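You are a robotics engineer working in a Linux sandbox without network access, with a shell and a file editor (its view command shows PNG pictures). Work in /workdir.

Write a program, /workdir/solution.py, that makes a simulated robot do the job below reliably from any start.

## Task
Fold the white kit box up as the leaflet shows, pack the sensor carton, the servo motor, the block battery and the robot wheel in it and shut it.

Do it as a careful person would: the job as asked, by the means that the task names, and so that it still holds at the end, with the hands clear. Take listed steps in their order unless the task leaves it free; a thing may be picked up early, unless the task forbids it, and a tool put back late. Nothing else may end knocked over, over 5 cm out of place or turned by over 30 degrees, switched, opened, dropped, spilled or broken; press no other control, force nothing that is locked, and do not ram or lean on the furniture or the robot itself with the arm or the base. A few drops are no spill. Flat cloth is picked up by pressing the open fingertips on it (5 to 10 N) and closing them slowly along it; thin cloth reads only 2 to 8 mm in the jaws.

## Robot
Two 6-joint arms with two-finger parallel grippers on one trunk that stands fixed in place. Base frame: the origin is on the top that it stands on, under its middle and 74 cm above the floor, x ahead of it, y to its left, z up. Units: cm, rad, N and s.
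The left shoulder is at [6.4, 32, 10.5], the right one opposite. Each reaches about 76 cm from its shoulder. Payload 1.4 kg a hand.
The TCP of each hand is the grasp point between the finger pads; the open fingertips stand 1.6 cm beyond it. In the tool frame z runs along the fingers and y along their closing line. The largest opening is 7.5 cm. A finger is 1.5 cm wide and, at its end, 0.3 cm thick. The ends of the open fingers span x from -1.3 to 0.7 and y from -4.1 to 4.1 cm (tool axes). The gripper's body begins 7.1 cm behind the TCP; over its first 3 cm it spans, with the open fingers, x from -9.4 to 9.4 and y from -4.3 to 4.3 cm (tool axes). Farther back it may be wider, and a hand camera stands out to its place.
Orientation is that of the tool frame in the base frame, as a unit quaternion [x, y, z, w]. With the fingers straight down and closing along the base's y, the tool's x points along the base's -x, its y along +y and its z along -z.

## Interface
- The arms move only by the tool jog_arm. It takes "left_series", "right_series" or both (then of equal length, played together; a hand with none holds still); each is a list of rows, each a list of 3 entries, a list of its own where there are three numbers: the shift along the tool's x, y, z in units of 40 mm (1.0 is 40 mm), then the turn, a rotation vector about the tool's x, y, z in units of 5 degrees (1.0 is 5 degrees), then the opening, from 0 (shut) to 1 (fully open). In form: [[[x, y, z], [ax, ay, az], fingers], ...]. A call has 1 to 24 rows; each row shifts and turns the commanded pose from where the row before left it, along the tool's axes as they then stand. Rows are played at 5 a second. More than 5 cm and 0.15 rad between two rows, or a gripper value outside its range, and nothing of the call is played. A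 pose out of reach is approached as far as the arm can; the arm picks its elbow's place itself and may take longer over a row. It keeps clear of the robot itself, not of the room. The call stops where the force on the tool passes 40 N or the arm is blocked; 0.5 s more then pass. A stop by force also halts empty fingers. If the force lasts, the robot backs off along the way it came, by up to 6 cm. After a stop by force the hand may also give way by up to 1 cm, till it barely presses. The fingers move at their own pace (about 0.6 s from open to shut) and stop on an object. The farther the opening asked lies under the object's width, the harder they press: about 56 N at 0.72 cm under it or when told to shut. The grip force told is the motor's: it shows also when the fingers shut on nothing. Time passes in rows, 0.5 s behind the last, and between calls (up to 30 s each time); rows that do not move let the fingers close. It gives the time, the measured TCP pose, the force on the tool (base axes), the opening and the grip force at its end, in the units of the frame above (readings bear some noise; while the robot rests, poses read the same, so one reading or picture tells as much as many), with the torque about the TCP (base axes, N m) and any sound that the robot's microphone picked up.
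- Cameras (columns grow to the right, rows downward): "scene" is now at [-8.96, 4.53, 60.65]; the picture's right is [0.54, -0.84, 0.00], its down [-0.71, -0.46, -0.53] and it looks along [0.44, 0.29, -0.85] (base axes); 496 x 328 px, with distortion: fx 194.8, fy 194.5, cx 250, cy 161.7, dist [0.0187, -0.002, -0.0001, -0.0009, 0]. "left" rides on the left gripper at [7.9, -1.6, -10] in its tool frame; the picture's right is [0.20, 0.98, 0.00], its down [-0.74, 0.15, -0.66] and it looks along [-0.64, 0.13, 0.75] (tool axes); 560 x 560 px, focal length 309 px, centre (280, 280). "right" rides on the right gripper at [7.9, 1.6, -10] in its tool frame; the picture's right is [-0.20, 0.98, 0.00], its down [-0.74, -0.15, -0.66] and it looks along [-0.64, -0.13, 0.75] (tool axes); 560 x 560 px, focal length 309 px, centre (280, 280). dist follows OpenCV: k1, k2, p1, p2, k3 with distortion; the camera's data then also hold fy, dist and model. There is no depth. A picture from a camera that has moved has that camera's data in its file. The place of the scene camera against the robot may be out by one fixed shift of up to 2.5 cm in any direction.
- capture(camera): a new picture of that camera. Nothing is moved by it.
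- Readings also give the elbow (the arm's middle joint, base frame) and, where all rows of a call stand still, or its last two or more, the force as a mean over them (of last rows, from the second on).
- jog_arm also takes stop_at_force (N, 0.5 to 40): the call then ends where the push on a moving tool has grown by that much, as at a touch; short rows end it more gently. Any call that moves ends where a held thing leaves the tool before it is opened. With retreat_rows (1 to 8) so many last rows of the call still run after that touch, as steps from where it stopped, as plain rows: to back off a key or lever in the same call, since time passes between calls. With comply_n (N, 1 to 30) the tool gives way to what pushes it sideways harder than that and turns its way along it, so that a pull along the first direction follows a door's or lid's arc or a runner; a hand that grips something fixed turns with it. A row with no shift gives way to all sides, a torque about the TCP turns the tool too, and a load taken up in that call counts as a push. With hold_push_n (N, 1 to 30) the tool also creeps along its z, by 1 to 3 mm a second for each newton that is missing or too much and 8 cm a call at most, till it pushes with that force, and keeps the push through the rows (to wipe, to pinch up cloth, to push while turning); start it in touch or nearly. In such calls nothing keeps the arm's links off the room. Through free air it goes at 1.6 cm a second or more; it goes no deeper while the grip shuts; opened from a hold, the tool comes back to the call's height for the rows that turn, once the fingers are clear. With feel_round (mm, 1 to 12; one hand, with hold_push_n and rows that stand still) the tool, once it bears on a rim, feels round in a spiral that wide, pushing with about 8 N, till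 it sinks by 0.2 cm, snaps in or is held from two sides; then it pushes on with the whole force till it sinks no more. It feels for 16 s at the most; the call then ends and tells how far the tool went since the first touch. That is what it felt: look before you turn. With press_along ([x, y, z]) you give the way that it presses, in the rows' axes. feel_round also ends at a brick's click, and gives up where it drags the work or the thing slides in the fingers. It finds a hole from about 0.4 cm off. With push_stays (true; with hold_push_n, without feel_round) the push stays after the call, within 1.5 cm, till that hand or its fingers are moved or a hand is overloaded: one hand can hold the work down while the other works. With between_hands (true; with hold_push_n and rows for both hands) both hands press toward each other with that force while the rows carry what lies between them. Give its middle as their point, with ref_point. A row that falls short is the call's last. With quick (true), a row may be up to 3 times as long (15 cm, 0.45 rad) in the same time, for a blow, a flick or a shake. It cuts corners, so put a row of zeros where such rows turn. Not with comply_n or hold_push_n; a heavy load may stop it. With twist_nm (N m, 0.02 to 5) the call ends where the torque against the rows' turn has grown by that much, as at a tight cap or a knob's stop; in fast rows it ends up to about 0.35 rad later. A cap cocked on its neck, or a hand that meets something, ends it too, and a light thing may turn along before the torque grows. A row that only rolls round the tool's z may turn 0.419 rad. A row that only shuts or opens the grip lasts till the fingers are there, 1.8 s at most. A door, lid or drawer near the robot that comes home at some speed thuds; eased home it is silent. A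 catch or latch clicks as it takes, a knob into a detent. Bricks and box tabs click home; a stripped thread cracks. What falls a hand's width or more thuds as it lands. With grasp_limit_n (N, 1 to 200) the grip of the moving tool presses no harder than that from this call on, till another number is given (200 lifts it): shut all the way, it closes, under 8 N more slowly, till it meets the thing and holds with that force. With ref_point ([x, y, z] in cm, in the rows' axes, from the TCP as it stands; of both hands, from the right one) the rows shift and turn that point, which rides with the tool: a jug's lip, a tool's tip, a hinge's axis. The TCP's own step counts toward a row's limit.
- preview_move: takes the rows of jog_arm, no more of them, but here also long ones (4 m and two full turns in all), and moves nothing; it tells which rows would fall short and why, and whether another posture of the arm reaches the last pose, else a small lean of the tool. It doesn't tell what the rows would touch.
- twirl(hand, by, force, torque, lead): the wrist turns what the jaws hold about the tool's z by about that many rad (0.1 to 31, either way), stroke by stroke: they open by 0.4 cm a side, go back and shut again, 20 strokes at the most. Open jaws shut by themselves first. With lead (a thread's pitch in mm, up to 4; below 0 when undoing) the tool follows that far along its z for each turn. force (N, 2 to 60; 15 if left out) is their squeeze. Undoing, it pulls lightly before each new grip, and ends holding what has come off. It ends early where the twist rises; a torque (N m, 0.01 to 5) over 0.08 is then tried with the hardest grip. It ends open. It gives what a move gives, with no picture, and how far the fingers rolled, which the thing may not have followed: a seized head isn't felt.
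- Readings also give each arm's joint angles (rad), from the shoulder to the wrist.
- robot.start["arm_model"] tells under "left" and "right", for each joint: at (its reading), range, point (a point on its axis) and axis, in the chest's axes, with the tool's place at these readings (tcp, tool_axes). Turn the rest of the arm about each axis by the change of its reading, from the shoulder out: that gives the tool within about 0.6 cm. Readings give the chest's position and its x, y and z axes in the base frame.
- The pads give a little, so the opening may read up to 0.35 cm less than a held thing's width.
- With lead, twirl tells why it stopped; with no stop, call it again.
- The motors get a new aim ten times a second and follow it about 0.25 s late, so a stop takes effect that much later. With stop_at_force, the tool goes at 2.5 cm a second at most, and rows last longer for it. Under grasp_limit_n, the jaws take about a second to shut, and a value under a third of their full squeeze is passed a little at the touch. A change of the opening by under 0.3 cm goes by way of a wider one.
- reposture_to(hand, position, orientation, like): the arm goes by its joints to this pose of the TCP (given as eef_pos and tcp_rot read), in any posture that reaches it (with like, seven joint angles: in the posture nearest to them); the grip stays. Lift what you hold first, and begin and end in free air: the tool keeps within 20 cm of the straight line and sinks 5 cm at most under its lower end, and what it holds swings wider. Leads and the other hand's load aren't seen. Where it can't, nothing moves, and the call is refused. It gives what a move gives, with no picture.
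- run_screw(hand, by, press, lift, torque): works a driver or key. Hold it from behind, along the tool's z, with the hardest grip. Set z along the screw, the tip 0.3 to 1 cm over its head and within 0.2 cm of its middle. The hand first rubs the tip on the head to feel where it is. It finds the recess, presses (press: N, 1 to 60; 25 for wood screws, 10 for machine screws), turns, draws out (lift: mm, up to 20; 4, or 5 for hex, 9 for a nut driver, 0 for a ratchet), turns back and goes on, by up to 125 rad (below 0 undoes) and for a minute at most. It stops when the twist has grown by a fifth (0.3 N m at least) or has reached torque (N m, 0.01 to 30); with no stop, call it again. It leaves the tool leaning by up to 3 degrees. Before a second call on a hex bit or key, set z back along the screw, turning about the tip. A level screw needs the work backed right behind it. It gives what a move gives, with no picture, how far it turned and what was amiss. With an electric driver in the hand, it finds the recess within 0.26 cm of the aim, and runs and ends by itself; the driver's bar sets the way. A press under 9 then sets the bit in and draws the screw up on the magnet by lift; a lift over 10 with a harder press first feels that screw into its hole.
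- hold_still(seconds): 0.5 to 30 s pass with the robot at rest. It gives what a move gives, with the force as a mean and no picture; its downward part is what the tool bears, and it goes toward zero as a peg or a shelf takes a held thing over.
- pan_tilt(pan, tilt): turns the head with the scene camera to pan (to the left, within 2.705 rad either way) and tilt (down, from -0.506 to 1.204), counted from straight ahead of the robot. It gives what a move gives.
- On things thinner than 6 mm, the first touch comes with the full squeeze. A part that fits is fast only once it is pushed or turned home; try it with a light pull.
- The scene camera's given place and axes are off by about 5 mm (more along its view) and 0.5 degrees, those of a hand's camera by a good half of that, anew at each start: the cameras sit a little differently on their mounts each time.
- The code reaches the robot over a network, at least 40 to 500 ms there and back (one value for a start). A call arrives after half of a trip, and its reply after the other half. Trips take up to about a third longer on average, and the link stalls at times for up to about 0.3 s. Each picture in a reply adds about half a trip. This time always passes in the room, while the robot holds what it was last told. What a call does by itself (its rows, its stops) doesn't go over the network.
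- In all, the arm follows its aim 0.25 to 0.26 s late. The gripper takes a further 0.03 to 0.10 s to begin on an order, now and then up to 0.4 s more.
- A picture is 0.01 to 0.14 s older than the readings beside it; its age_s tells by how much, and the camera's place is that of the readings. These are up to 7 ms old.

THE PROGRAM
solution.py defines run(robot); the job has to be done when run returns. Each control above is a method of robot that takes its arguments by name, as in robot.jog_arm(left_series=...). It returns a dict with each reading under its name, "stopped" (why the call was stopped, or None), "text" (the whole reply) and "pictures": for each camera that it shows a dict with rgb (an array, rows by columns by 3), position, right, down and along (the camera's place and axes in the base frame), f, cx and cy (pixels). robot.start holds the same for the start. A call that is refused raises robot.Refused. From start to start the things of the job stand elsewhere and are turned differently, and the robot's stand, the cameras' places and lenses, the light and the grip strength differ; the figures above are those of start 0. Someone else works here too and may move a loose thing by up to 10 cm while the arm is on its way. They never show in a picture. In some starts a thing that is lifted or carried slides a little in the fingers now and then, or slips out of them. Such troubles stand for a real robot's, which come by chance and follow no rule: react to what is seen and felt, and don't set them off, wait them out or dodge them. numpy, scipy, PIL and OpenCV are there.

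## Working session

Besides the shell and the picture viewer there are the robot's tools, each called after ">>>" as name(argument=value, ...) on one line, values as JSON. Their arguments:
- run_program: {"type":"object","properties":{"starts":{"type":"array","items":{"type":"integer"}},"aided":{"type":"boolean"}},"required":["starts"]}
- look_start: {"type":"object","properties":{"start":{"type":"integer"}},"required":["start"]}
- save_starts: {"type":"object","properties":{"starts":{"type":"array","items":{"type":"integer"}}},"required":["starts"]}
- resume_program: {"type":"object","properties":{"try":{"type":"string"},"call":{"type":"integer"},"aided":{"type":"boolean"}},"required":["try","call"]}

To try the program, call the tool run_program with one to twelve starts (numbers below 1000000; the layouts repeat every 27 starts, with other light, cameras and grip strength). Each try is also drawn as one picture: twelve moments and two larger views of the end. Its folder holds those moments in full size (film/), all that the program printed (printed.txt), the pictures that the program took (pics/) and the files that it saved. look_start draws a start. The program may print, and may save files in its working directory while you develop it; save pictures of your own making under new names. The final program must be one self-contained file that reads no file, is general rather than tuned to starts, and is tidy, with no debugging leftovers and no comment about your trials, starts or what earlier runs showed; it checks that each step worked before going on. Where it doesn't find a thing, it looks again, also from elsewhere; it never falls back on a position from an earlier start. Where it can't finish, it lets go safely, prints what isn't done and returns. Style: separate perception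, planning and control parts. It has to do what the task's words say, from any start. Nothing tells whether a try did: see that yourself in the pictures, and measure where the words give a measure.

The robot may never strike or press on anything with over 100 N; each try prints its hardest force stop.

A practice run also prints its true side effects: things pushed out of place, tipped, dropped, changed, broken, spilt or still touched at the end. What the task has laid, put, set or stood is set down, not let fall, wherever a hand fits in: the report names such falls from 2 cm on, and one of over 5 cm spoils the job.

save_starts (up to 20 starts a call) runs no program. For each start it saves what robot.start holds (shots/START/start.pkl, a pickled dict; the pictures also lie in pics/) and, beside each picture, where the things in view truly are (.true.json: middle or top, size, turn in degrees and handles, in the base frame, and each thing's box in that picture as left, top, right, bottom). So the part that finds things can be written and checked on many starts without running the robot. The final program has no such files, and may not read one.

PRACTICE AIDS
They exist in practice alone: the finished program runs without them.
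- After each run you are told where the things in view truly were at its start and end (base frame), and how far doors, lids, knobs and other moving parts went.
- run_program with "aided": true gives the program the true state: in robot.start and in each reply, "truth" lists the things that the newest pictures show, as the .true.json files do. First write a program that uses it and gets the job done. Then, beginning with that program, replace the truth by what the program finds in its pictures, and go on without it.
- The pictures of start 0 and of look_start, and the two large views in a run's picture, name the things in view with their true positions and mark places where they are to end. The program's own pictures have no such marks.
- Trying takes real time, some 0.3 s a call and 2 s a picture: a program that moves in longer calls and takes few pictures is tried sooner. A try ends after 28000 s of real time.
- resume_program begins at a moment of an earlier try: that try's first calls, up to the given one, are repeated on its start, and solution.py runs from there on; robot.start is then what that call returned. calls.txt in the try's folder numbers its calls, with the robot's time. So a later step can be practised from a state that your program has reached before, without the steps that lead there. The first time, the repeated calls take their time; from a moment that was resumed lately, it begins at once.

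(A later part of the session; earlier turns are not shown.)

View /workdir/runs/058_start4962/film.png

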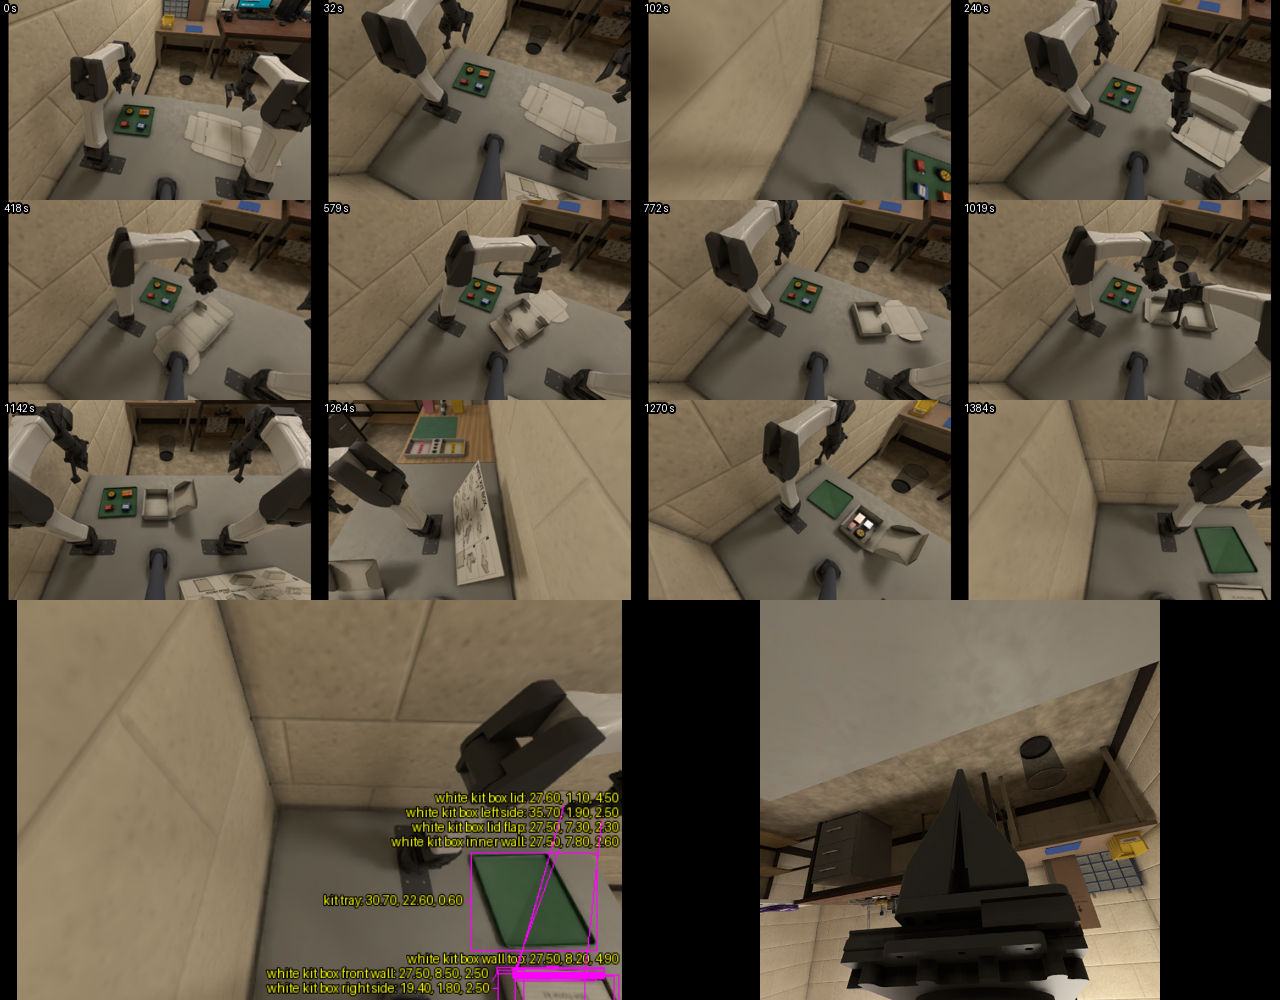

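```bash
cd /workdir && for d in runs/058_*; do echo "== $d"; ls $d/pics | grep png | tail -18 | tr '\n' ' '; echo; done; sed -n 560,791p src/e_job.py
```

```text
== runs/058_start11597
607_left.png 608_left.png 611_scene.png 613_scene.png 615_scene.png 617_scene.png 619_scene.png 621_left.png 622_left.png 624_scene.png 626_left.png 636_left.png 639_right.png 644_left.png 687_left.png 691_left.png 696_left.png 698_left.png 
== runs/058_start17279
659_left.png 667_left.png 675_left.png 684_right.png 685_right.png 688_scene.png 690_scene.png 692_scene.png 694_scene.png 696_scene.png 698_right.png 699_right.png 701_right.png 708_left.png 743_left.png 745_left.png 750_left.png 752_left.png 
== runs/058_start2906
581_left.png 586_right.png 588_right.png 597_right.png 603_right.png 612_right.png 621_right.png 630_right.png 638_right.png 647_right.png 654_right.png 655_right.png 658_right.png 665_left.png 707_left.png 710_left.png 716_left.png 718_left.png 
== runs/058_start37255
758_right.png 759_right.png 762_scene.png 764_scene.png 766_scene.png 768_scene.png 770_scene.png 772_right.png 773_right.png 775_scene.png 777_right.png 784_right.png 786_right.png 793_left.png 830_left.png 832_left.png 837_left.png 839_left.png 
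== runs/058_start4962
730_left.png 738_left.png 744_left.png 749_left.png 750_left.png 753_scene.png 755_scene.png 757_scene.png 759_scene.png 761_scene.png 763_left.png 764_left.png 766_left.png 771_right.png 807_right.png 809_right.png 814_right.png 817_right.png 
== runs/058_start65333
641_right.png 642_right.png 645_scene.png 647_scene.png 649_scene.png 651_scene.png 653_scene.png 655_right.png 656_right.png 658_scene.png 661_left.png 668_left.png 671_right.png 678_left.png 721_left.png 723_left.png 729_left.png 731_left.png 
== runs/058_start6940
664_left.png 674_left.png 683_left.png 692_right.png 693_right.png 696_scene.png 698_scene.png 700_scene.png 702_scene.png 704_scene.png 706_right.png 707_right.png 709_right.png 713_left.png 752_left.png 754_left.png 759_left.png 761_left.png 
== runs/058_start73722
595_left.png 603_left.png 612_left.png 621_left.png 630_left.png 637_left.png 645_left.png 654_right.png 655_right.png 657_scene.png 659_right.png 670_right.png 672_right.png 679_left.png 722_left.png 724_left.png 730_left.png 732_left.png 
== runs/058_start7443
672_left.png 680_left.png 688_left.png 689_left.png 692_scene.png 694_scene.png 696_scene.png 698_scene.png 700_scene.png 702_left.png 703_left.png 705_scene.png 707_left.png 717_left.png 720_right.png 724_left.png 770_left.png 776_left.png 
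== runs/058_start95283
653_left.png 663_left.png 671_left.png 680_left.png 689_left.png 690_left.png 693_scene.png 695_scene.png 697_scene.png 699_scene.png 701_scene.png 703_left.png 704_left.png 706_left.png 713_right.png 754_right.png 756_right.png 761_right.png 
        """Brings a hand that leans on the card to the height of a stop; returns how far above it the hand has to aim for that."""
        rise = 0.0
        for _ in range(3):
            if abs(self.sag(hand, stop)) > 0.12:
                rise += 0.8 * self.sag(hand, stop)
                self.follow(hand, [stop.shifted(rise * Z)] * 2)
        return rise

    def tuck_flap(self, hand, legs, backing, higher, farther):
        """Folds the flap in against the other hand, and takes it down. The lid rises as the flap folds, and drops once it is in."""
        def together(own, others):
            self.arms.follow({hand: self.on_box(own), other: self.on_box(others)})
            self.note('tuck %.2f %.2f' % (self.sag(other, ajar), self.lag(hand, own[-1])[0]), other)
            self.note('tuck', hand)

        approach, folding, entering, easing, leave = ([stop.shifted(higher * Z - farther * X) for stop in leg] for leg in legs)
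        other, ajar = OTHER[hand], backing[0][0].shifted((higher - 0.1) * Z)
        self.follow(other, [ajar] * 2)
        rise = higher - 0.1 + self.rise_to(other, ajar)
        self.note('free', other)
        self.fly(hand, approach[0])
        self.glide(hand, approach)
        self.arms.settle(hand)
        self.note('at flap', hand)
        self.follow(hand, between(approach[-1], folding[0], 0.7))
        before = self.sag(other, ajar)
        together(folding, [stop.shifted(rise * Z) for stop in backing[0]])
        folded = self.sag(other, ajar) < before and -1.1 < self.lag(hand, folding[-1])[0] + farther < 2.5
        if folded:
            together(entering, backing[1])
            together(easing, backing[2])
        together(leave, backing[2][-1:] if folded else [ajar])
        return folded and self.sag(other, ajar) - higher > 1.2

    def perform(self, task):
        actions = {EdgeLift: self.lift_edge, Overbend: self.overbend, EarFold: self.bend, Square: self.square, Prop: self.square,
                   FrontRoll: self.roll_front, LidLift: self.lift_lid, LidSwing: self.bend, LidShut: self.shut_lid}
        actions[type(task)](task)

    def attempt(self, action, *arguments):
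        """Does an action; where an arm is stopped on the way or things have changed, it frees the hands and looks at the box anew."""
        if self.arms.reading['time'] > self.MOST_TIME:
            raise Failed('it takes too long')
        self.task, self.choice, self.undone = None, (0, 'left', None), {}
        try:
            action(*arguments)
        except (Blocked, Changed) as trouble:
            self.note('BLOCKED ' + str(trouble)[:80])
            doubtful = self.task.outcome if self.task else {}
            if isinstance(trouble, Blocked):
                if self.task:
                    self.planner.distrust(self.task, *self.choice[1:], 0.8)
                self.expect({**{name: (self.angles[name], 12) for name in doubtful}, **self.undone})
                self.withdraw()
            with contextlib.suppress(Blocked):
                self.put_back()
                self.survey(self.choice[1], doubtful)

    def fold_up(self, stages):
        """Does what is left of these stages, always the earliest first, moving the box where the hands do not reach."""
        moves, last = 0, None
        while due := [(i, name) for i, (names, kinds) in enumerate(stages) for name in names
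                      if any(kind.due(self.angles, name, self.tries[kinds, name]) for kind in kinds)]:
            stage, name = due[0]
            plans = [list(itertools.islice(agenda(self.angles, stages[stage:], name, self.tries), 4)) for i, name in due if i == stage]
            tasks = next((plan for plan in plans if self.planner.merit(plan[:1]) > 0), None)
            name, kinds = (tasks or plans[0])[0].name, stages[stage][1]
            self.tries[kinds, name] += bool(tasks)
            moves = 0 if tasks else moves + 1
            if self.tries[kinds, name] > 5 * len(kinds) + 2 or moves > 6:
                raise Failed(f'the {name if isinstance(name, str) else name[0]} ' + ('does not stay folded' if tasks else 'is out of reach'))
            self.note(f'== {type(tasks[0]).__name__ if tasks else "move"} {name}')
            if tasks:
                self.attempt(self.perform, tasks[0])
                if (kinds, name) != last:
                    self.planner.lenience, self.shunned, last = 0.0, [], (kinds, name)
            else:
                self.attempt(self.make_room, plans[0])

    # --- packing ---

    def pack_all(self):
        """Packs the parts in their order, and looks into the box at the end to see that all lie right."""
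        last_seen = dict.fromkeys(PARTS, self.tray)
        for _ in range(20):
            name = next((name for name in PARTS if name not in self.packed), None)
            if name is None and self.check_packed():
                return
            if name is not None:
                if name not in self.parts:
                    unknown = [other for other in PARTS if other not in self.parts and other not in self.packed]
                    self.attempt(self.find_parts, unknown, [last_seen[name]] + [self.estimate.origin] * (last_seen[name] is not self.tray))
                if name in self.parts:
                    last_seen[name] = self.parts[name].place
                    self.note('== pack ' + name)
                    self.attempt(self.pack, name)
        raise Failed('not all parts lie in the box')

    def check_packed(self):
        """Looks for all parts; those that show elsewhere than well inside the box have to be packed anew."""
        self.parts = {}
        self.attempt(self.find_parts, PARTS, [self.estimate.origin])
        self.parts = {name: part for name, part in self.parts.items() if not self.stowed(part)}
        self.packed = set(PARTS) - set(self.parts)
        return not self.parts

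    def stowed(self, part):
        return part.leeway(self.estimate.origin, self.estimate.heading) > -0.3 * self.tries[Nudge, part.name]

    def nudge(self, part, spot):
        task, self.parts = Nudge(self.angles, part, spot), {}
        self.tries[Nudge, part.name] += 1
        self.make_room([task])
        self.bend(task)

    def pack(self, name):
        """Takes a part up and sets it down in the box, or first moves the box to where that can be done."""
        part = self.parts[name]
        spot = self.room.in_box_frame(part.place)
        if abs(spot[0]) < HALF_LENGTH and abs(spot[1]) < HALF_WIDTH:
            del self.parts[name]
            if not self.stowed(part) or np.linalg.norm(spot[:2] - part.slot) > 1.2:
                self.nudge(part, spot)
            return self.packed.add(name)
        others = [other for other in self.parts.values() if other is not part]
        tasks = [Pack(self.angles, part, hand, self.planner.grips(hand, part, others)) for hand in HANDS]
        (worth, choice), task = max(((self.planner.choose(task), task) for task in tasks), key=lambda pair: (pair[0][0], len(pair[1].options)))
        if not task.options:
            raise Failed(f'the {name} is out of reach')
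        if choice is None:
            return self.make_room([task])
        hand, option = choice[:2]
        self.choice, self.task = (worth, hand, option), task
        self.planner.distrust(task, hand, option, 0.3)
        self.let_go(hand)
        self.park(OTHER[hand])
        if self.take(hand, part, option):
            self.set_down(hand, task, option)
            self.packed.add(name)

    def take(self, hand, part, option):
        """Takes a part up, unless a last look shows that it lies otherwise than planned."""
        self.fly(hand, from_above(self.at_part(part, option), 9))
        view = self.hand_view(hand)
        del self.parts[part.name]
        if found := self.see_part(view, part.name):
            moved, (part, turned) = np.linalg.norm(found[0] - part.place), part.seen_at(*found)
            if moved > 2.5 or turned > 0.25:
                self.parts[part.name] = part
                return False
        else:
            near = spot_part([view], part.name, self.room.table_edges)
            self.tries[part.name] += 1
            if self.tries[part.name] < 2 or near is None or np.linalg.norm(near - part.place) > 2:
                return False
        grip = self.at_part(part, option)
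        self.glide(hand, [from_above(grip, 5), grip.shifted(2.2 * Z)])
        self.arms.settle(hand)
        self.glide(hand, [grip], 0.7)
        self.note('ready', hand)
        if self.sag(hand, grip) < -0.8 and self.tries[Pack, part.name] < 2:
            self.tries[Pack, part.name] += 1
            raise Blocked(f'the fingers do not get down beside the {part.name}')
        shut = grip.but(opening=part.narrowest(option[0]) - 1.4)
        self.follow(hand, [shut] * 3, 25)
        self.note('taken', hand)
        if not part.narrowest(option[0]) - 0.85 < self.arms.width(hand) < part.across(option[0]) + 0.45:
            raise Blocked(f'the {part.name} is not between the fingers')
        self.arms.carrying[hand] = part, option
        self.glide(hand, [from_above(shut, Pack.HEIGHT)])
        return True

    def set_down(self, hand, task, option):
        (approach, down, leave), width = task.legs(*option), self.arms.width(hand)
        self.fly(hand, approach[0])
        self.confirm(hand)
        self.glide(hand, approach)
        self.arms.settle(hand)
        if self.arms.width(hand) < width - 0.7:
            self.arms.carrying.clear()
            raise Blocked(f'the {task.name} has slipped out')
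        self.follow(hand, down)
        self.note('down', hand)
        self.arms.carrying.clear()
        self.follow(hand, leave[:-1] + between(*leave[-2:], 1.5), 200)

    def put_back(self):
        """Sets what a hand still carries down where it was taken."""
        for hand, (part, option) in list(self.arms.carrying.items()):
            free = self.at_part(part, option)
            shut = free.but(opening=self.arms.opening[hand])
            self.fly(hand, from_above(shut, Pack.HEIGHT))
            self.glide(hand, [shut.shifted(Z), shut], 1)
            self.arms.carrying.clear()
            self.follow(hand, [free] * 3 + between(free, from_above(free, 9), 1.5), 200)

    def at_part(self, part, option):
        heading = self.estimate.heading
        return part.grip(*option[:2]).seen_from((part.place - self.estimate.origin) @ heading, heading.T @ part.axes)

    # --- the whole job ---

    def shut(self):
        """Shuts the lid, and sees that it stays shut with the hands clear."""
        while True:
            self.fold_up([LAST_STAGE])
            self.park_both()
            self.arms.wait(10)
            self.estimate.expect('lid', self.angles['lid'], 6)
            self.survey(self.choice[1], ['lid'])
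            if not LidShut.due(self.angles, 'lid', 0):
                return

    def prepare(self):
        self.scan_room()
        self.park_both()
        for hand in sorted(HANDS, key=lambda hand: -SIDE[hand] * self.estimate.origin[1]):
            self.calibrate(hand)

    def carry_out(self):
        steps = [('find the things', self.prepare), ('fold the box up', lambda: self.fold_up(STAGES)),
                 ('pack the parts', self.pack_all), ('shut the lid', self.shut)]
        try:
            while steps:
                steps[0][1]()
                del steps[0]
        except (Failed, Blocked) as trouble:
            print(f'Not done: {", ".join(name for name, _ in steps)} ({trouble}).')
            self.withdraw()
        for clear in (self.put_back, self.park_both):
            with contextlib.suppress(Blocked):
                clear()
```

```bash
cd /workdir && cat > tools/verify058.py <<'E'
import glob, os, sys, re
from PIL import Image, ImageDraw
run=sys.argv[1]
dirs=sorted(glob.glob(f'runs/{run}_start*'))
S=300
W=Image.new('RGB',(S*5,S*2*((len(dirs)+4)//5)))
for i,d in enumerate(dirs):
    pics=sorted(p for p in glob.glob(d+'/pics/*.png'))
    num=lambda p:int(os.path.basename(p).split('_')[0])
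    pics.sort(key=num)
    hand=[p for p in pics if 'scene' not in p]
    pairs=[b for a,b in zip(hand,hand[1:]) if num(b)-num(a)==1]
    for k,p in enumerate([pairs[-1] if pairs else hand[-2],hand[-1]]):
        im=Image.open(p).convert('RGB').resize((S,S))
        ImageDraw.Draw(im).text((3,3),d.split('start')[1]+' '+os.path.basename(p),fill=(255,255,0))
        W.paste(im,((i%5)*S,((i//5)*2+k)*S))
W.save(f'verify_{run}.png')
E
python3 tools/verify058.py 058
```

```text
(no output)
```

View /workdir/verify_058.png

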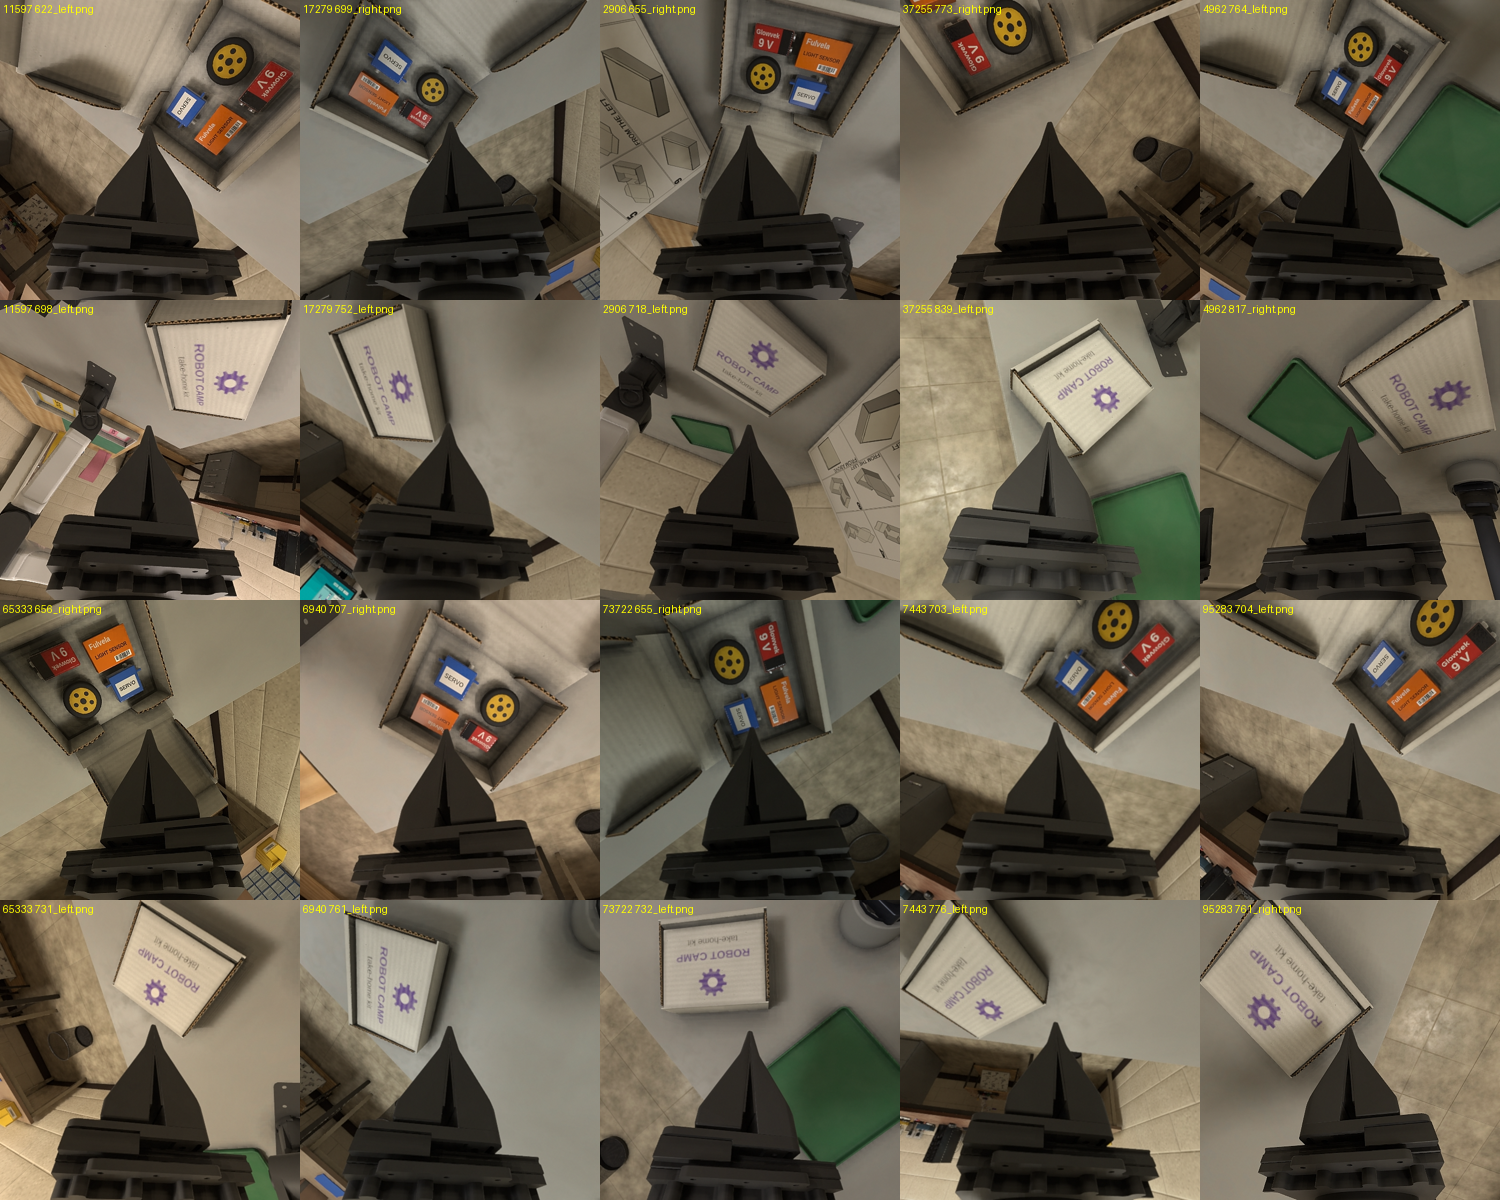

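```bash
cd /workdir && python3 - <<'E'
from PIL import Image
d='runs/058_start37255/pics/'
names=['758_right.png','759_right.png','772_right.png','775_scene.png','777_right.png','784_right.png']
W=Image.new('RGB',(1200,800))
for i,n in enumerate(names):
    im=Image.open(d+n).convert('RGB'); im.thumbnail((400,400)); W.paste(im,((i%3)*400,(i//3)*400))
W.save('verify_37255.png')
E
cmp solution.py old/solution_058.py && echo same
python3 - <<'E'
import random
random.seed()
for l in (9,25):
    print(l,[27*random.randrange(20,30000)+l for _ in range(2)])
print([27*random.randrange(20,30000)+l for l in range(27) if l not in (12,0,14,17,26,1,18,20,21,22,9,25)])
E
```

```text
same
9 [399150, 225783]
25 [257119, 588571]
[4619, 704514, 217759, 635720, 302298, 180988, 411407, 533773, 174755, 183883, 473649, 344293, 128161, 103001, 593214]
```

View /workdir/verify_37255.png

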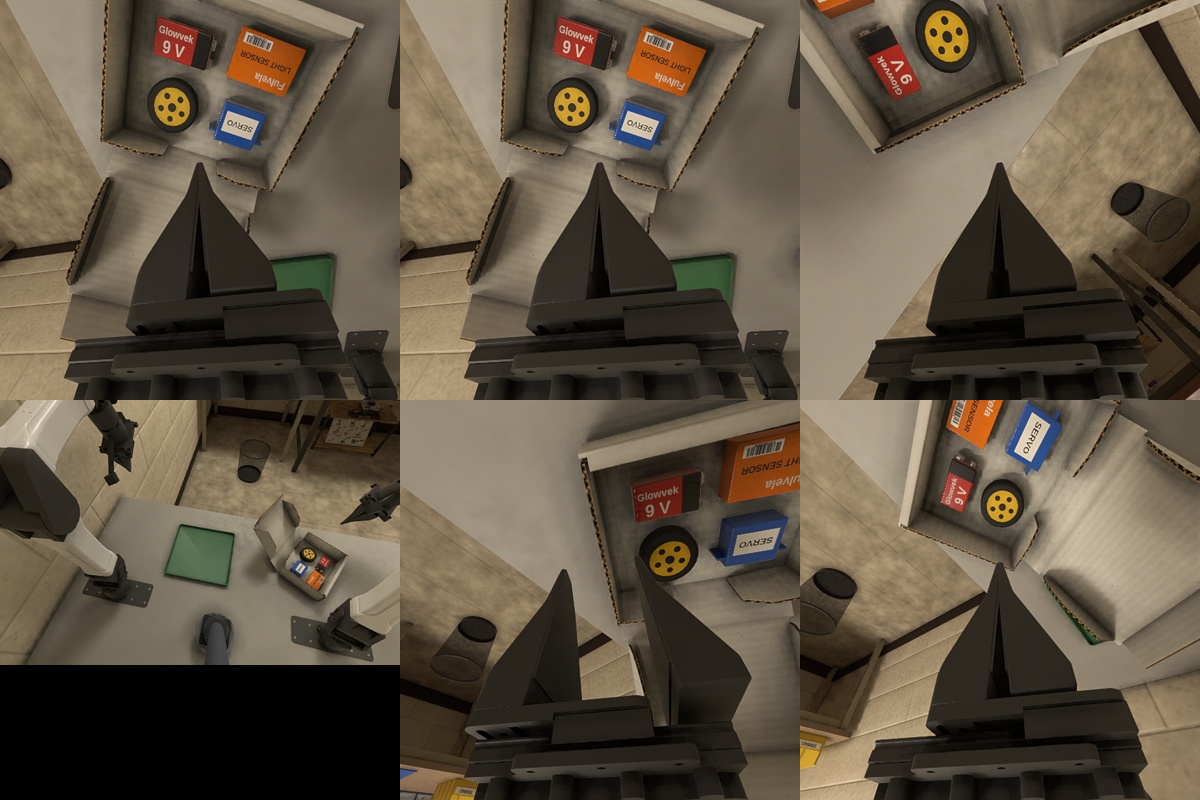

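>>> run_program(starts=[399150,257119])

```text
start 399150: the program ran to its end; ended at 2173 s after 1165 calls; force stops 1, the hardest at 40 N; side effects: none; picture: runs/059_start399150/film.png
truly, at the start (base frame, cm): white kit box middle [15.2, -13.0, 0.2], turned 101.0 degrees; sensor carton middle [30.7, 3.8, 1.3], turned 158.0 degrees; white kit box inside top [15.1, -13.1, 0.3], turned 101.0 degrees; servo motor middle [34.6, 11.7, 1.4], turned 149.0 degrees; block battery middle [42.5, 7.8, 1.3], turned 160.0 degrees; robot wheel middle [38.7, 0.1, 1.3], turned 154.0 degrees; white kit box left front ear middle [26.3, -21.6, 0.2], turned to -0.0 degrees (shut 90.0, open 0.0); kit tray middle [36.6, 5.8, 0.6], turned 154.0 degrees; white kit box inner wall middle [29.3, -10.3, 0.2], turned to 0.0 degrees (shut 90.0, open 0.0); white kit box wall top middle [26.7, -10.8, 0.2], turned to -0.0 degrees (shut 90.0, open 0.0); white kit box left side middle [17.2, -23.3, 0.2], turned to -0.0 degrees (shut 90.0, open 0.0); white kit box front wall middle [24.1, -11.3, 0.2], turned to -0.0 degrees (shut 90.0, open 0.0); white kit box right front ear middle [22.3, -0.9, 0.2], turned to -0.0 degrees (shut 90.0, open 0.0); white kit box left back ear middle [8.4, -25.0, 0.2], turned to 0.0 degrees (shut 90.0, open 0.0); white kit box right side middle [13.2, -2.7, 0.2], turned to -0.0 degrees (shut 90.0, open 0.0); white kit box back wall middle [6.4, -14.7, 0.2], turned to -0.0 degrees (shut 90.0, open 0.0)
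truly, at the end (base frame, cm): white kit box middle [17.3, 13.5, 0.2], turned 175.0 degrees; sensor carton middle [20.5, 14.6, 1.2], turned 178.0 degrees; white kit box inside top [17.2, 13.3, 0.3], turned 175.0 degrees; servo motor middle [20.2, 10.4, 1.3], turned -2.0 degrees; block battery middle [14.4, 16.4, 1.2], turned -5.0 degrees; white kit box left front ear middle [23.1, 19.6, 2.5], turned to 85.5 degrees (shut 90.0, open 0.0); white kit box wall top middle [18.1, 23.7, 3.5], turned to 43.7 degrees (shut 90.0, open 0.0); white kit box inner wall middle [18.0, 21.6, 4.7], turned to 74.9 degrees (shut 90.0, open 0.0); white kit box front wall middle [18.0, 21.9, 1.7], turned to 40.3 degrees (shut 90.0, open 0.0); white kit box left side middle [25.4, 12.8, 2.5], turned to 89.3 degrees (shut 90.0, open 0.0); white kit box lid middle [17.2, 12.8, 4.8], turned to 92.7 degrees (shut 90.0, open 0.0); white kit box right front ear middle [12.6, 20.4, 2.5], turned to 85.5 degrees (shut 90.0, open 0.0); kit tray middle [37.8, 6.1, 0.6], turned 155.0 degrees; white kit box left back ear middle [22.3, 6.9, 2.5], turned to 93.2 degrees (shut 90.0, open 0.0); white kit box right lid wing middle [10.0, 13.7, 3.1], turned to 103.2 degrees (shut 90.0, open 0.0); white kit box back wall middle [16.7, 6.7, 2.5], turned to 87.8 degrees (shut 90.0, open 0.0)
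truly, parts that move: white kit box left front ear turns from 90 (shut) to 0 (open) degrees: -0 at the start, -1.6 to 172 on the way, 85.5 at the end; white kit box inner wall turns from 90 (shut) to 0 (open) degrees: 0 at the start, -0.8 to 148.2 on the way, 74.9 at the end; white kit box wall top turns from 90 (shut) to 0 (open) degrees: -0 at the start, -0 to 81.4 on the way, 43.7 at the end; white kit box left side turns from 90 (shut) to 0 (open) degrees: -0 at the start, -0 to 135.1 on the way, 89.3 at the end; white kit box front wall turns from 90 (shut) to 0 (open) degrees: -0 at the start, -1.6 to 92.9 on the way, 40.3 at the end; white kit box right front ear turns from 90 (shut) to 0 (open) degrees: -0 at the start, -6.5 to 172 on the way, 85.5 at the end; white kit box left back ear turns from 90 (shut) to 0 (open) degrees: 0 at the start, -68.4 to 163.9 on the way, 93.2 at the end; white kit box right side turns from 90 (shut) to 0 (open) degrees: -0 at the start, -0 to 137.6 on the way, 89.3 at the end

start 257119: the program ran to its end; ended at 1615 s after 862 calls; force stops 1, the hardest at 40 N; side effects: none; picture: runs/059_start257119/film.png
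truly, at the start (base frame, cm): white kit box middle [16.9, -19.2, 0.2], turned 44.0 degrees; sensor carton middle [44.7, 3.9, 1.3], turned -67.0 degrees; white kit box inside top [16.8, -19.1, 0.3], turned 44.0 degrees; servo motor middle [36.4, 1.1, 1.4], turned -76.0 degrees; block battery middle [33.5, 9.4, 1.3], turned -65.0 degrees; robot wheel middle [41.6, 12.2, 1.3], turned -71.0 degrees; white kit box inner wall middle [27.0, -29.5, 0.2], turned to -0.0 degrees (shut 90.0, open 0.0); white kit box right front ear middle [30.9, -18.4, 0.2], turned to -0.0 degrees (shut 90.0, open 0.0); white kit box wall top middle [25.1, -27.6, 0.2], turned to -0.0 degrees (shut 90.0, open 0.0); kit tray middle [39.1, 6.6, 0.6], turned -71.0 degrees; white kit box front wall middle [23.2, -25.6, 0.2], turned to -0.0 degrees (shut 90.0, open 0.0); white kit box right side middle [24.4, -11.8, 0.2], turned to -0.0 degrees (shut 90.0, open 0.0); white kit box left front ear middle [15.9, -33.1, 0.2], turned to -0.0 degrees (shut 90.0, open 0.0); white kit box left side middle [9.4, -26.6, 0.2], turned to -0.0 degrees (shut 90.0, open 0.0); white kit box right back ear middle [18.1, -5.4, 0.2], turned to 0.0 degrees (shut 90.0, open 0.0); white kit box back wall middle [10.6, -12.7, 0.2], turned to -0.0 degrees (shut 90.0, open 0.0)
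truly, at the end (base frame, cm): white kit box middle [17.9, 2.7, 0.2], turned -161.0 degrees; sensor carton middle [20.9, 5.1, 1.2], turned -161.0 degrees; white kit box inside top [18.0, 2.5, 0.3], turned -161.0 degrees; servo motor middle [21.9, 1.2, 1.3], turned -161.0 degrees; block battery middle [13.9, 3.2, 1.2], turned -161.0 degrees; robot wheel middle [15.8, -0.5, 1.2], turned -75.0 degrees; white kit box left front ear middle [20.7, 10.6, 2.5], turned to 85.5 degrees (shut 90.0, open 0.0); kit tray middle [39.1, 6.5, 0.6], turned -71.0 degrees; white kit box wall top middle [14.5, 12.3, 3.6], turned to 44.1 degrees (shut 90.0, open 0.0); white kit box inner wall middle [15.2, 10.3, 4.8], turned to 71.8 degrees (shut 90.0, open 0.0); white kit box left side middle [25.6, 5.4, 2.5], turned to 89.1 degrees (shut 90.0, open 0.0); white kit box left lid wing middle [24.9, 4.8, 3.1], turned to 101.9 degrees (shut 90.0, open 0.0); white kit box front wall middle [15.1, 10.6, 1.7], turned to 41.5 degrees (shut 90.0, open 0.0); white kit box lid flap middle [16.0, 8.2, 2.9], turned to 80.0 degrees (shut 90.0, open 0.0); white kit box back wall middle [20.1, -3.6, 2.5], turned to 88.6 degrees (shut 90.0, open 0.0); white kit box left back ear middle [25.1, -1.0, 2.5], turned to 98.5 degrees (shut 90.0, open 0.0)
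truly, parts that move: white kit box inner wall turns from 90 (shut) to 0 (open) degrees: -0 at the start, -0 to 130.7 on the way, 71.8 at the end; white kit box right front ear turns from 90 (shut) to 0 (open) degrees: -0 at the start, -0.5 to 172 on the way, 85.5 at the end; white kit box wall top turns from 90 (shut) to 0 (open) degrees: -0 at the start, -1 to 79.9 on the way, 44.1 at the end; white kit box front wall turns from 90 (shut) to 0 (open) degrees: -0 at the start, -0.2 to 93.2 on the way, 41.5 at the end; white kit box right side turns from 90 (shut) to 0 (open) degrees: -0 at the start, -0 to 132.7 on the way, 89.1 at the end; white kit box left front ear turns from 90 (shut) to 0 (open) degrees: -0 at the start, -4.7 to 172 on the way, 85.5 at the end; white kit box left side turns from 90 (shut) to 0 (open) degrees: -0 at the start, -0 to 136.8 on the way, 89.1 at the end; white kit box right back ear turns from 90 (shut) to 0 (open) degrees: 0 at the start, -0.9 to 172 on the way, 98.5 at the end
```

```bash
cd /workdir; for d in runs/059_*; do echo "== $d"; cat $d/printed.txt; tail -1 $d/calls.txt; done
```

```text
== runs/059_start257119
862 1614.6 s jog_arm
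== runs/059_start399150
1165 2173.0 s jog_arm
```

View /workdir/runs/059_start257119/film.png

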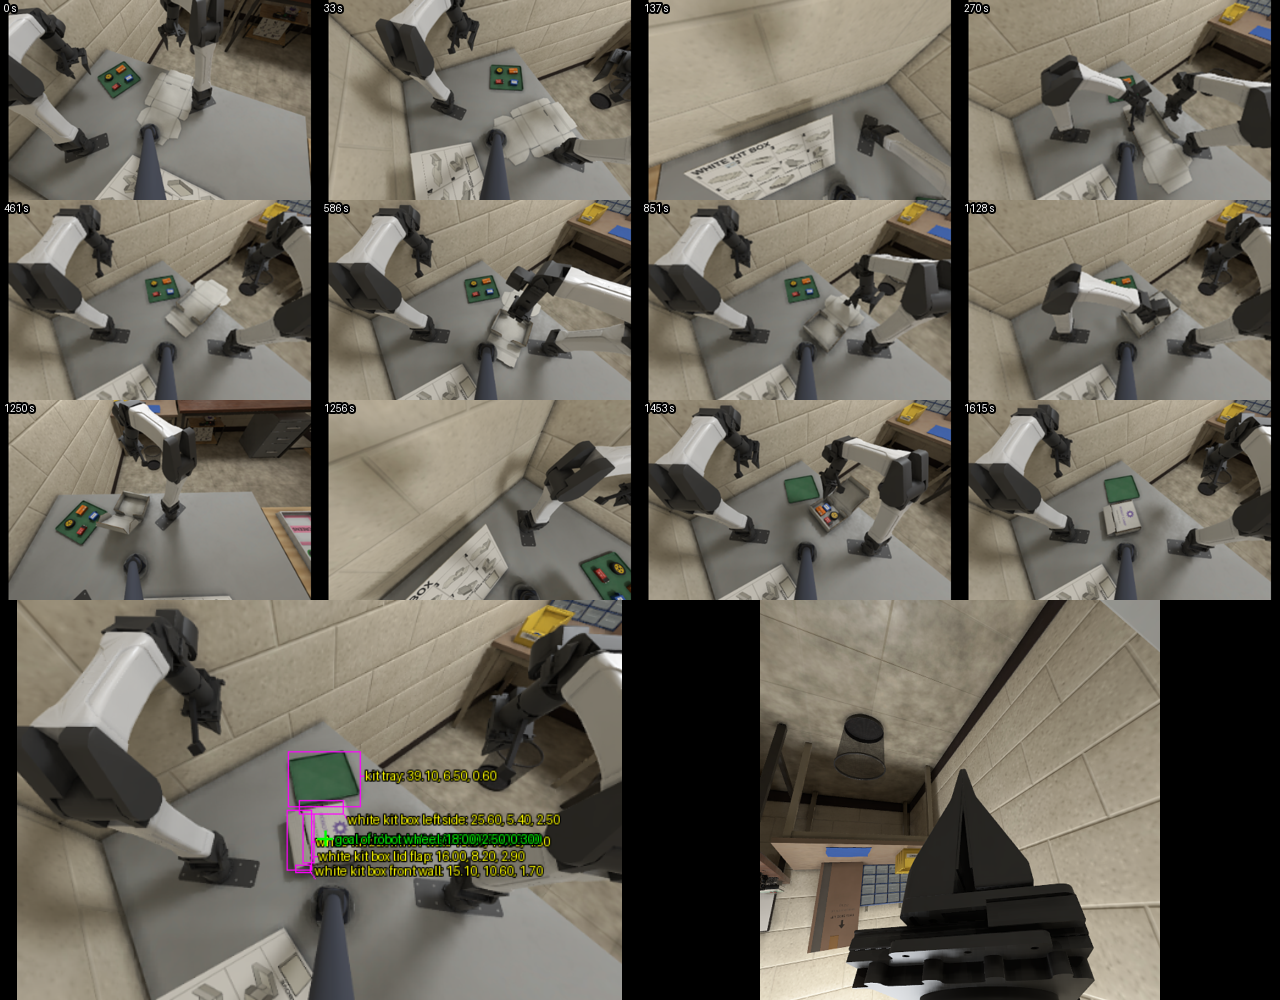

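```bash
cd /workdir && python3 - <<'E'
import glob, os
from PIL import Image, ImageDraw
S=200
W=Image.new('RGB',(S*8,S*6))
for j,d in enumerate(sorted(glob.glob('runs/059_start*'))):
    num=lambda p:int(os.path.basename(p).split('_')[0])
    hand=sorted((p for p in glob.glob(d+'/pics/*.png') if 'scene' not in p),key=num)
    sel=hand[-72:-8:4]+hand[-8:]
    for i,p in enumerate(sel):
        im=Image.open(p).convert('RGB').resize((S,S)); ImageDraw.Draw(im).text((3,3),os.path.basename(p),fill=(255,255,0))
        W.paste(im,((i%8)*S,(j*3+i//8)*S))
W.save('verify_059.png')
E
grep -n "def roll_front" -A42 src/e_job.py; grep -n "def survey" -A32 src/e_job.py; grep -n "^class FrontRoll" -A62 src/c_shapes.py; grep -n "^STAGES" -A12 src/*.py
```

```text
466:    def roll_front(self, task):
467-        hand, (*legs, shut) = self.begin(task)
468-        (blades, v, _, across), clicks = self.choice[2], self.arms.clicks
469-        self.roll_over(hand, task, *legs)
470-        self.note('bent', hand)
471-        self.follow(hand, shut * 2, 200)
472-        self.note('shut', hand)
473-        pinch, choice = shut[0], self.planner.choose(FrontLatch(task.angles, hand, blades, v, across))[1]
474-        if choice and self.arms.clicks == clicks and 0.6 < self.arms.width(hand) < 2:
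475-            self.park(OTHER[hand])
476-            pinch = self.shift_pinch(hand, pinch, FrontLatch.pinch(*choice[1]))
477-            self.note('pinch %s' % (choice[1],), hand)
478-            for farther in (0, 0.5, 0.2):
479-                if self.arms.clicks == clicks and 0.6 < self.arms.width(hand) < 2:
480-                    self.latch_front(hand, pinch, choice[2].shifted(farther * np.sign(choice[2].axes[0, 2]) * X))
481-        latched = self.arms.clicks > clicks
482-        free = pinch.but(opening=3.0 if latched else FULL_OPENING)
483-        self.end(hand, [free] * 3 + between(free, from_above(free, 8), 2), task.outcome if latched else task.undone)
484-        if latched and not task.due(self.angles, task.name, 0):
485-            self.expect({name: (task.outcome[name][0], 0) for name in FRONT_PARTS + FRONT_EARS})
486-
487-    def shift_pinch(self, hand, pinch, better):
488-        if not np.allclose(pinch.tcp, better.tcp):
489-            self.follow(hand, [pinch.but(opening=2.0)] * 2 + between(pinch.but(opening=2.0), better.but(opening=2.0), 0.7) + [better] * 3)
490-        return better
491-
492-    def latch_front(self, hand, pinch, press):
493-        """Presses the wall top down with the other hand; the pinch is eased meanwhile, so that the inner wall can sink."""
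494-        other, clicks, (hover, over, above, last, _) = OTHER[hand], self.arms.clicks, way_into(press)
495-        self.estimate.x[36:38] -= self.estimate.heading[:2, 0] * self.lag(hand, pinch)[0]
496-        self.holding[hand], eased = pinch, pinch.but(opening=self.arms.width(hand) + 0.4)
497-        self.fly(other, hover)
498-        self.glide(other, [over, above])
499-        self.arms.settle(other)
500-        self.follow(other, [last])
501-        self.note('top', other)
502-        for force in (12, 22, 28):
503-            press = press.but(force=-force * (Z + 0.2 * X))
504-            with contextlib.suppress(OutOfReach):
505-                self.follow(other, between(last, press))
506-            last = press
507-            if force > 20:
508-                rocked = pinch.but(axes=turn(Y, -0.2) @ pinch.axes)
126:    def survey(self, hand, hinges=()):
127-        """Looks at the box from where its place and these hinges show best, and from elsewhere till they are sure."""
128-        sure = {name: 7.5 if name == 'inner wall' else 4 for name in hinges if name != 'wall top'}
129-        matches, believed = 0, self.estimate.x[36:].copy()
130-        for tried in range(7):
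131-            if tried == 3 and OTHER[hand] not in self.arms.carrying:
132-                self.park_both()
133-                hand = OTHER[hand]
134-            q = self.planner.viewpoint(hand, hinges, self.arms.goal[hand], self.balls(OTHER[hand]), tried > 0)
135-            if q is not None:
136-                with contextlib.suppress(Blocked):
137-                    self.go_to(hand, q, 0.0)
138-            seen = self.look(hand)
139-            matches += bool(seen)
140-            if matches > 1 or matches and (tried > 3 or all(self.estimate.angle_spread[name] < limit for name, limit in sure.items())):
141-                return
142-            if not matches and tried % 2:
143-                self.refind_box()
144-            elif not matches and tried:
145-                self.estimate.place_box(believed, 1.5, 0.08)
146-        raise Failed('the box does not show as it should')
147-
148-    def calibrate(self, hand):
149-        """Learns an arm's errors from views of the flat box, and its camera's seat from where the open fingers show."""
150-        greys = []
151-        for q in self.planner.calibration_postures(hand, self.balls(OTHER[hand])):
152-            with contextlib.suppress(Blocked):
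153-                self.go_to(hand, q, FULL_OPENING)
154-                if self.look(hand) is False:
155-                    self.refind_box()
156-                    self.go_to(hand, q, FULL_OPENING)
157-                    self.look(hand)
158-                greys.append(self.view.rgb.mean(2))
309:class FrontRoll(Task):
310-    """Rolls front wall, wall top and inner wall up over the ears, and squeezes them into a double wall.
311-
312-    Once the front wall stands, one finger pushes the inner wall over and down while the other comes to back the front wall.
313-    An inner wall that has been bent before is too limp to raise the front wall by; then the backing finger raises that.
314-    """
315-
316-    hold_on, hold_force, least_worth, crosswise, middle = ('bottom',), -22 * Z, -0.5, True, 9 * X
317-    undone, holder_moves = {'front wall': (55, 15), 'wall top': (30, 15), 'inner wall': (65, 15)}, True
318-    # The leading fingertip's u and z, the share of the lean that is left, the opening, and the push along u and z.
319-    OVER_AND_DOWN = ((5.6, 7.5, 1, 4.4, -4, -1.5), (4.8, 7.0, 1, 4.2, -3.5, -4), (4.2, 6.3, 1, 3.7, -2.7, -5.5), (3.8, 5.3, 1, 3.5, -2, -7),
320-                     (3.7, 4.2, 0.9, 3.8, -1.5, -8), (4.0, 3.1, 0.5, 3.2, -0.5, -7), (4.7, 2.2, 0.1, 2.2, 0, -3))
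321-
322-    @staticmethod
323-    def due(angles, name, tries):
324-        return angles['front wall'] < 75 or angles['wall top'] + angles['inner wall'] < 150
325-
326-    def __init__(self, angles, name):
327-        super().__init__(angles, name)
328-        self.outcome = {'front wall': (90, 2), 'wall top': (82, 3), 'inner wall': (97, 3), **dict.fromkeys(WALLS + FRONT_EARS, (89, 2))}
329-        self.still, self.limp = {**angles, **dict.fromkeys(FRONT_PARTS, 0)}, angles['wall top'] + angles['inner wall'] > 57
330-        self.states, self.near, self.facing = [self.raised(wall) for wall in np.linspace(angles['front wall'], 90, 5)], -4 * X, -0.5 * X
331-        self.options = [(abs(v) / 6 + (across / 27) ** 2 + cost, (blades, v, out, across)) for blades in (1, -1) for v in (-3.5, -2, 0, 2, 3.5)
332-                        for out, cost in (((40, 0), (33, 0.3)) if self.limp else ((28, 0), (22, 0.3))) for across in (-30, -15, 0, 15, 30)]
333-
334-    @staticmethod
335-    def growth(stop):
336-        """An inner wall that does not go down needs a push that is steeper."""
337-        return stop.force * (Z - 1.4 * X)
338-
339-    def sequel(self, hand, option):
340-        return self.follow_up(FrontLatch, hand, *option[:2])
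341-
342-    def raised(self, wall):
343-        give = min((wall - self.angles['front wall']) / 2, 8 * (not self.limp))
344-        return {**self.angles, 'front wall': wall, **{name: self.angles[name] + give for name in FRONT_PARTS[1:]}}
345-
346-    def legs(self, blades, v, out, across):
347-        def axes(share):
348-            return hanging(blades * Y, share * out * X + across * Y)
349-
350-        def at(wall, **how):
351-            if self.limp:
352-                rim = np.interp(self.angles['wall top'] + self.angles['inner wall'], (65, 100), (11.9, 10.9))
353-                return push_on('front wall', self.raised(wall), (rim, v), -X, 0.85, axes(1), opening=FULL_OPENING, finger=-finger, **how)
354-            return push_on('inner wall', self.raised(wall), (16.4, v), -X, np.interp(wall, (10, 50), (1.3, 2)), axes(1),
355-                           opening=np.interp(wall, (20, 60), (0, 4.4)), finger=finger, **how)
356-
357-        finger, start, end = -int(np.sign(axes(1)[0, 1])), self.angles['front wall'], 90 if self.limp else 84
358-        forces = ((start, 90), (1, 5.7)) if self.limp else (start + np.array([0, 8, 70]), (1.5, 4, 3))
359-        up = [at(wall, force=np.interp(wall, *forces)) for wall in np.linspace(start, end, int(abs(end - start) / 5) + 2)]
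360-        over = [Stop((u, v, z), axes(share), opening, fingertip(finger, opening), (along - 1.5 * self.limp, 0, down))
361-                for u, z, share, opening, along, down in self.OVER_AND_DOWN[3 * self.limp:] if u < max(up[-1].place[0], 4.75)]
362-        if self.limp:
363-            across_top = [up[-1].but(opening=opening, point=up[-1].point + finger * (FULL_OPENING - opening) / 2 * Y) for opening in np.linspace(7, 3.8, 9)]
364-        else:
365-            across_top, over = through(up[-1:] + over[:-4], 0.6), over[-4:]
366-        ready = at(start, gap=2.2)
367-        return [[from_above(ready, 7 + 2 * self.limp), ready], [at(start, gap=1.1), at(start)], up, across_top,
368-                through(across_top[-1:] + over, 0.4), [FrontLatch.pinch(blades, v, across)] * 3]
369-
370-
371-class FrontLatch(Task):
src/c_shapes.py:708:STAGES = ((WALLS, (EdgeLift, Overbend)), (WALLS, (Prop,)), (('inner wall',), (EdgeLift,)), (FRONT_EARS + BACK_EARS, (EarFold,)),
src/c_shapes.py-709-          (WALLS, (Square,)), (('front wall',), (FrontRoll,)), (LID_EDGES, (EdgeLift, Overbend)), (('back wall',), (LidLift, LidSwing)))
src/c_shapes.py-710-
src/c_shapes.py-711-
src/c_shapes.py-712-LAST_STAGE = ('lid',), (LidShut,)
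src/c_shapes.py-713-
src/c_shapes.py-714-
src/c_shapes.py-715-def agenda(angles, stages, first, tries):
src/c_shapes.py-716-    """The tasks that are left of these stages, beginning with the panel `first`."""
src/c_shapes.py-717-    for names, kinds in stages:
src/c_shapes.py-718-        for name, kind in itertools.product(sorted(names, key=lambda name: name != first), kinds):
src/c_shapes.py-719-            if kind.due(angles, name, tries[kinds, name]):
src/c_shapes.py-720-                task = kind(angles, name)
```

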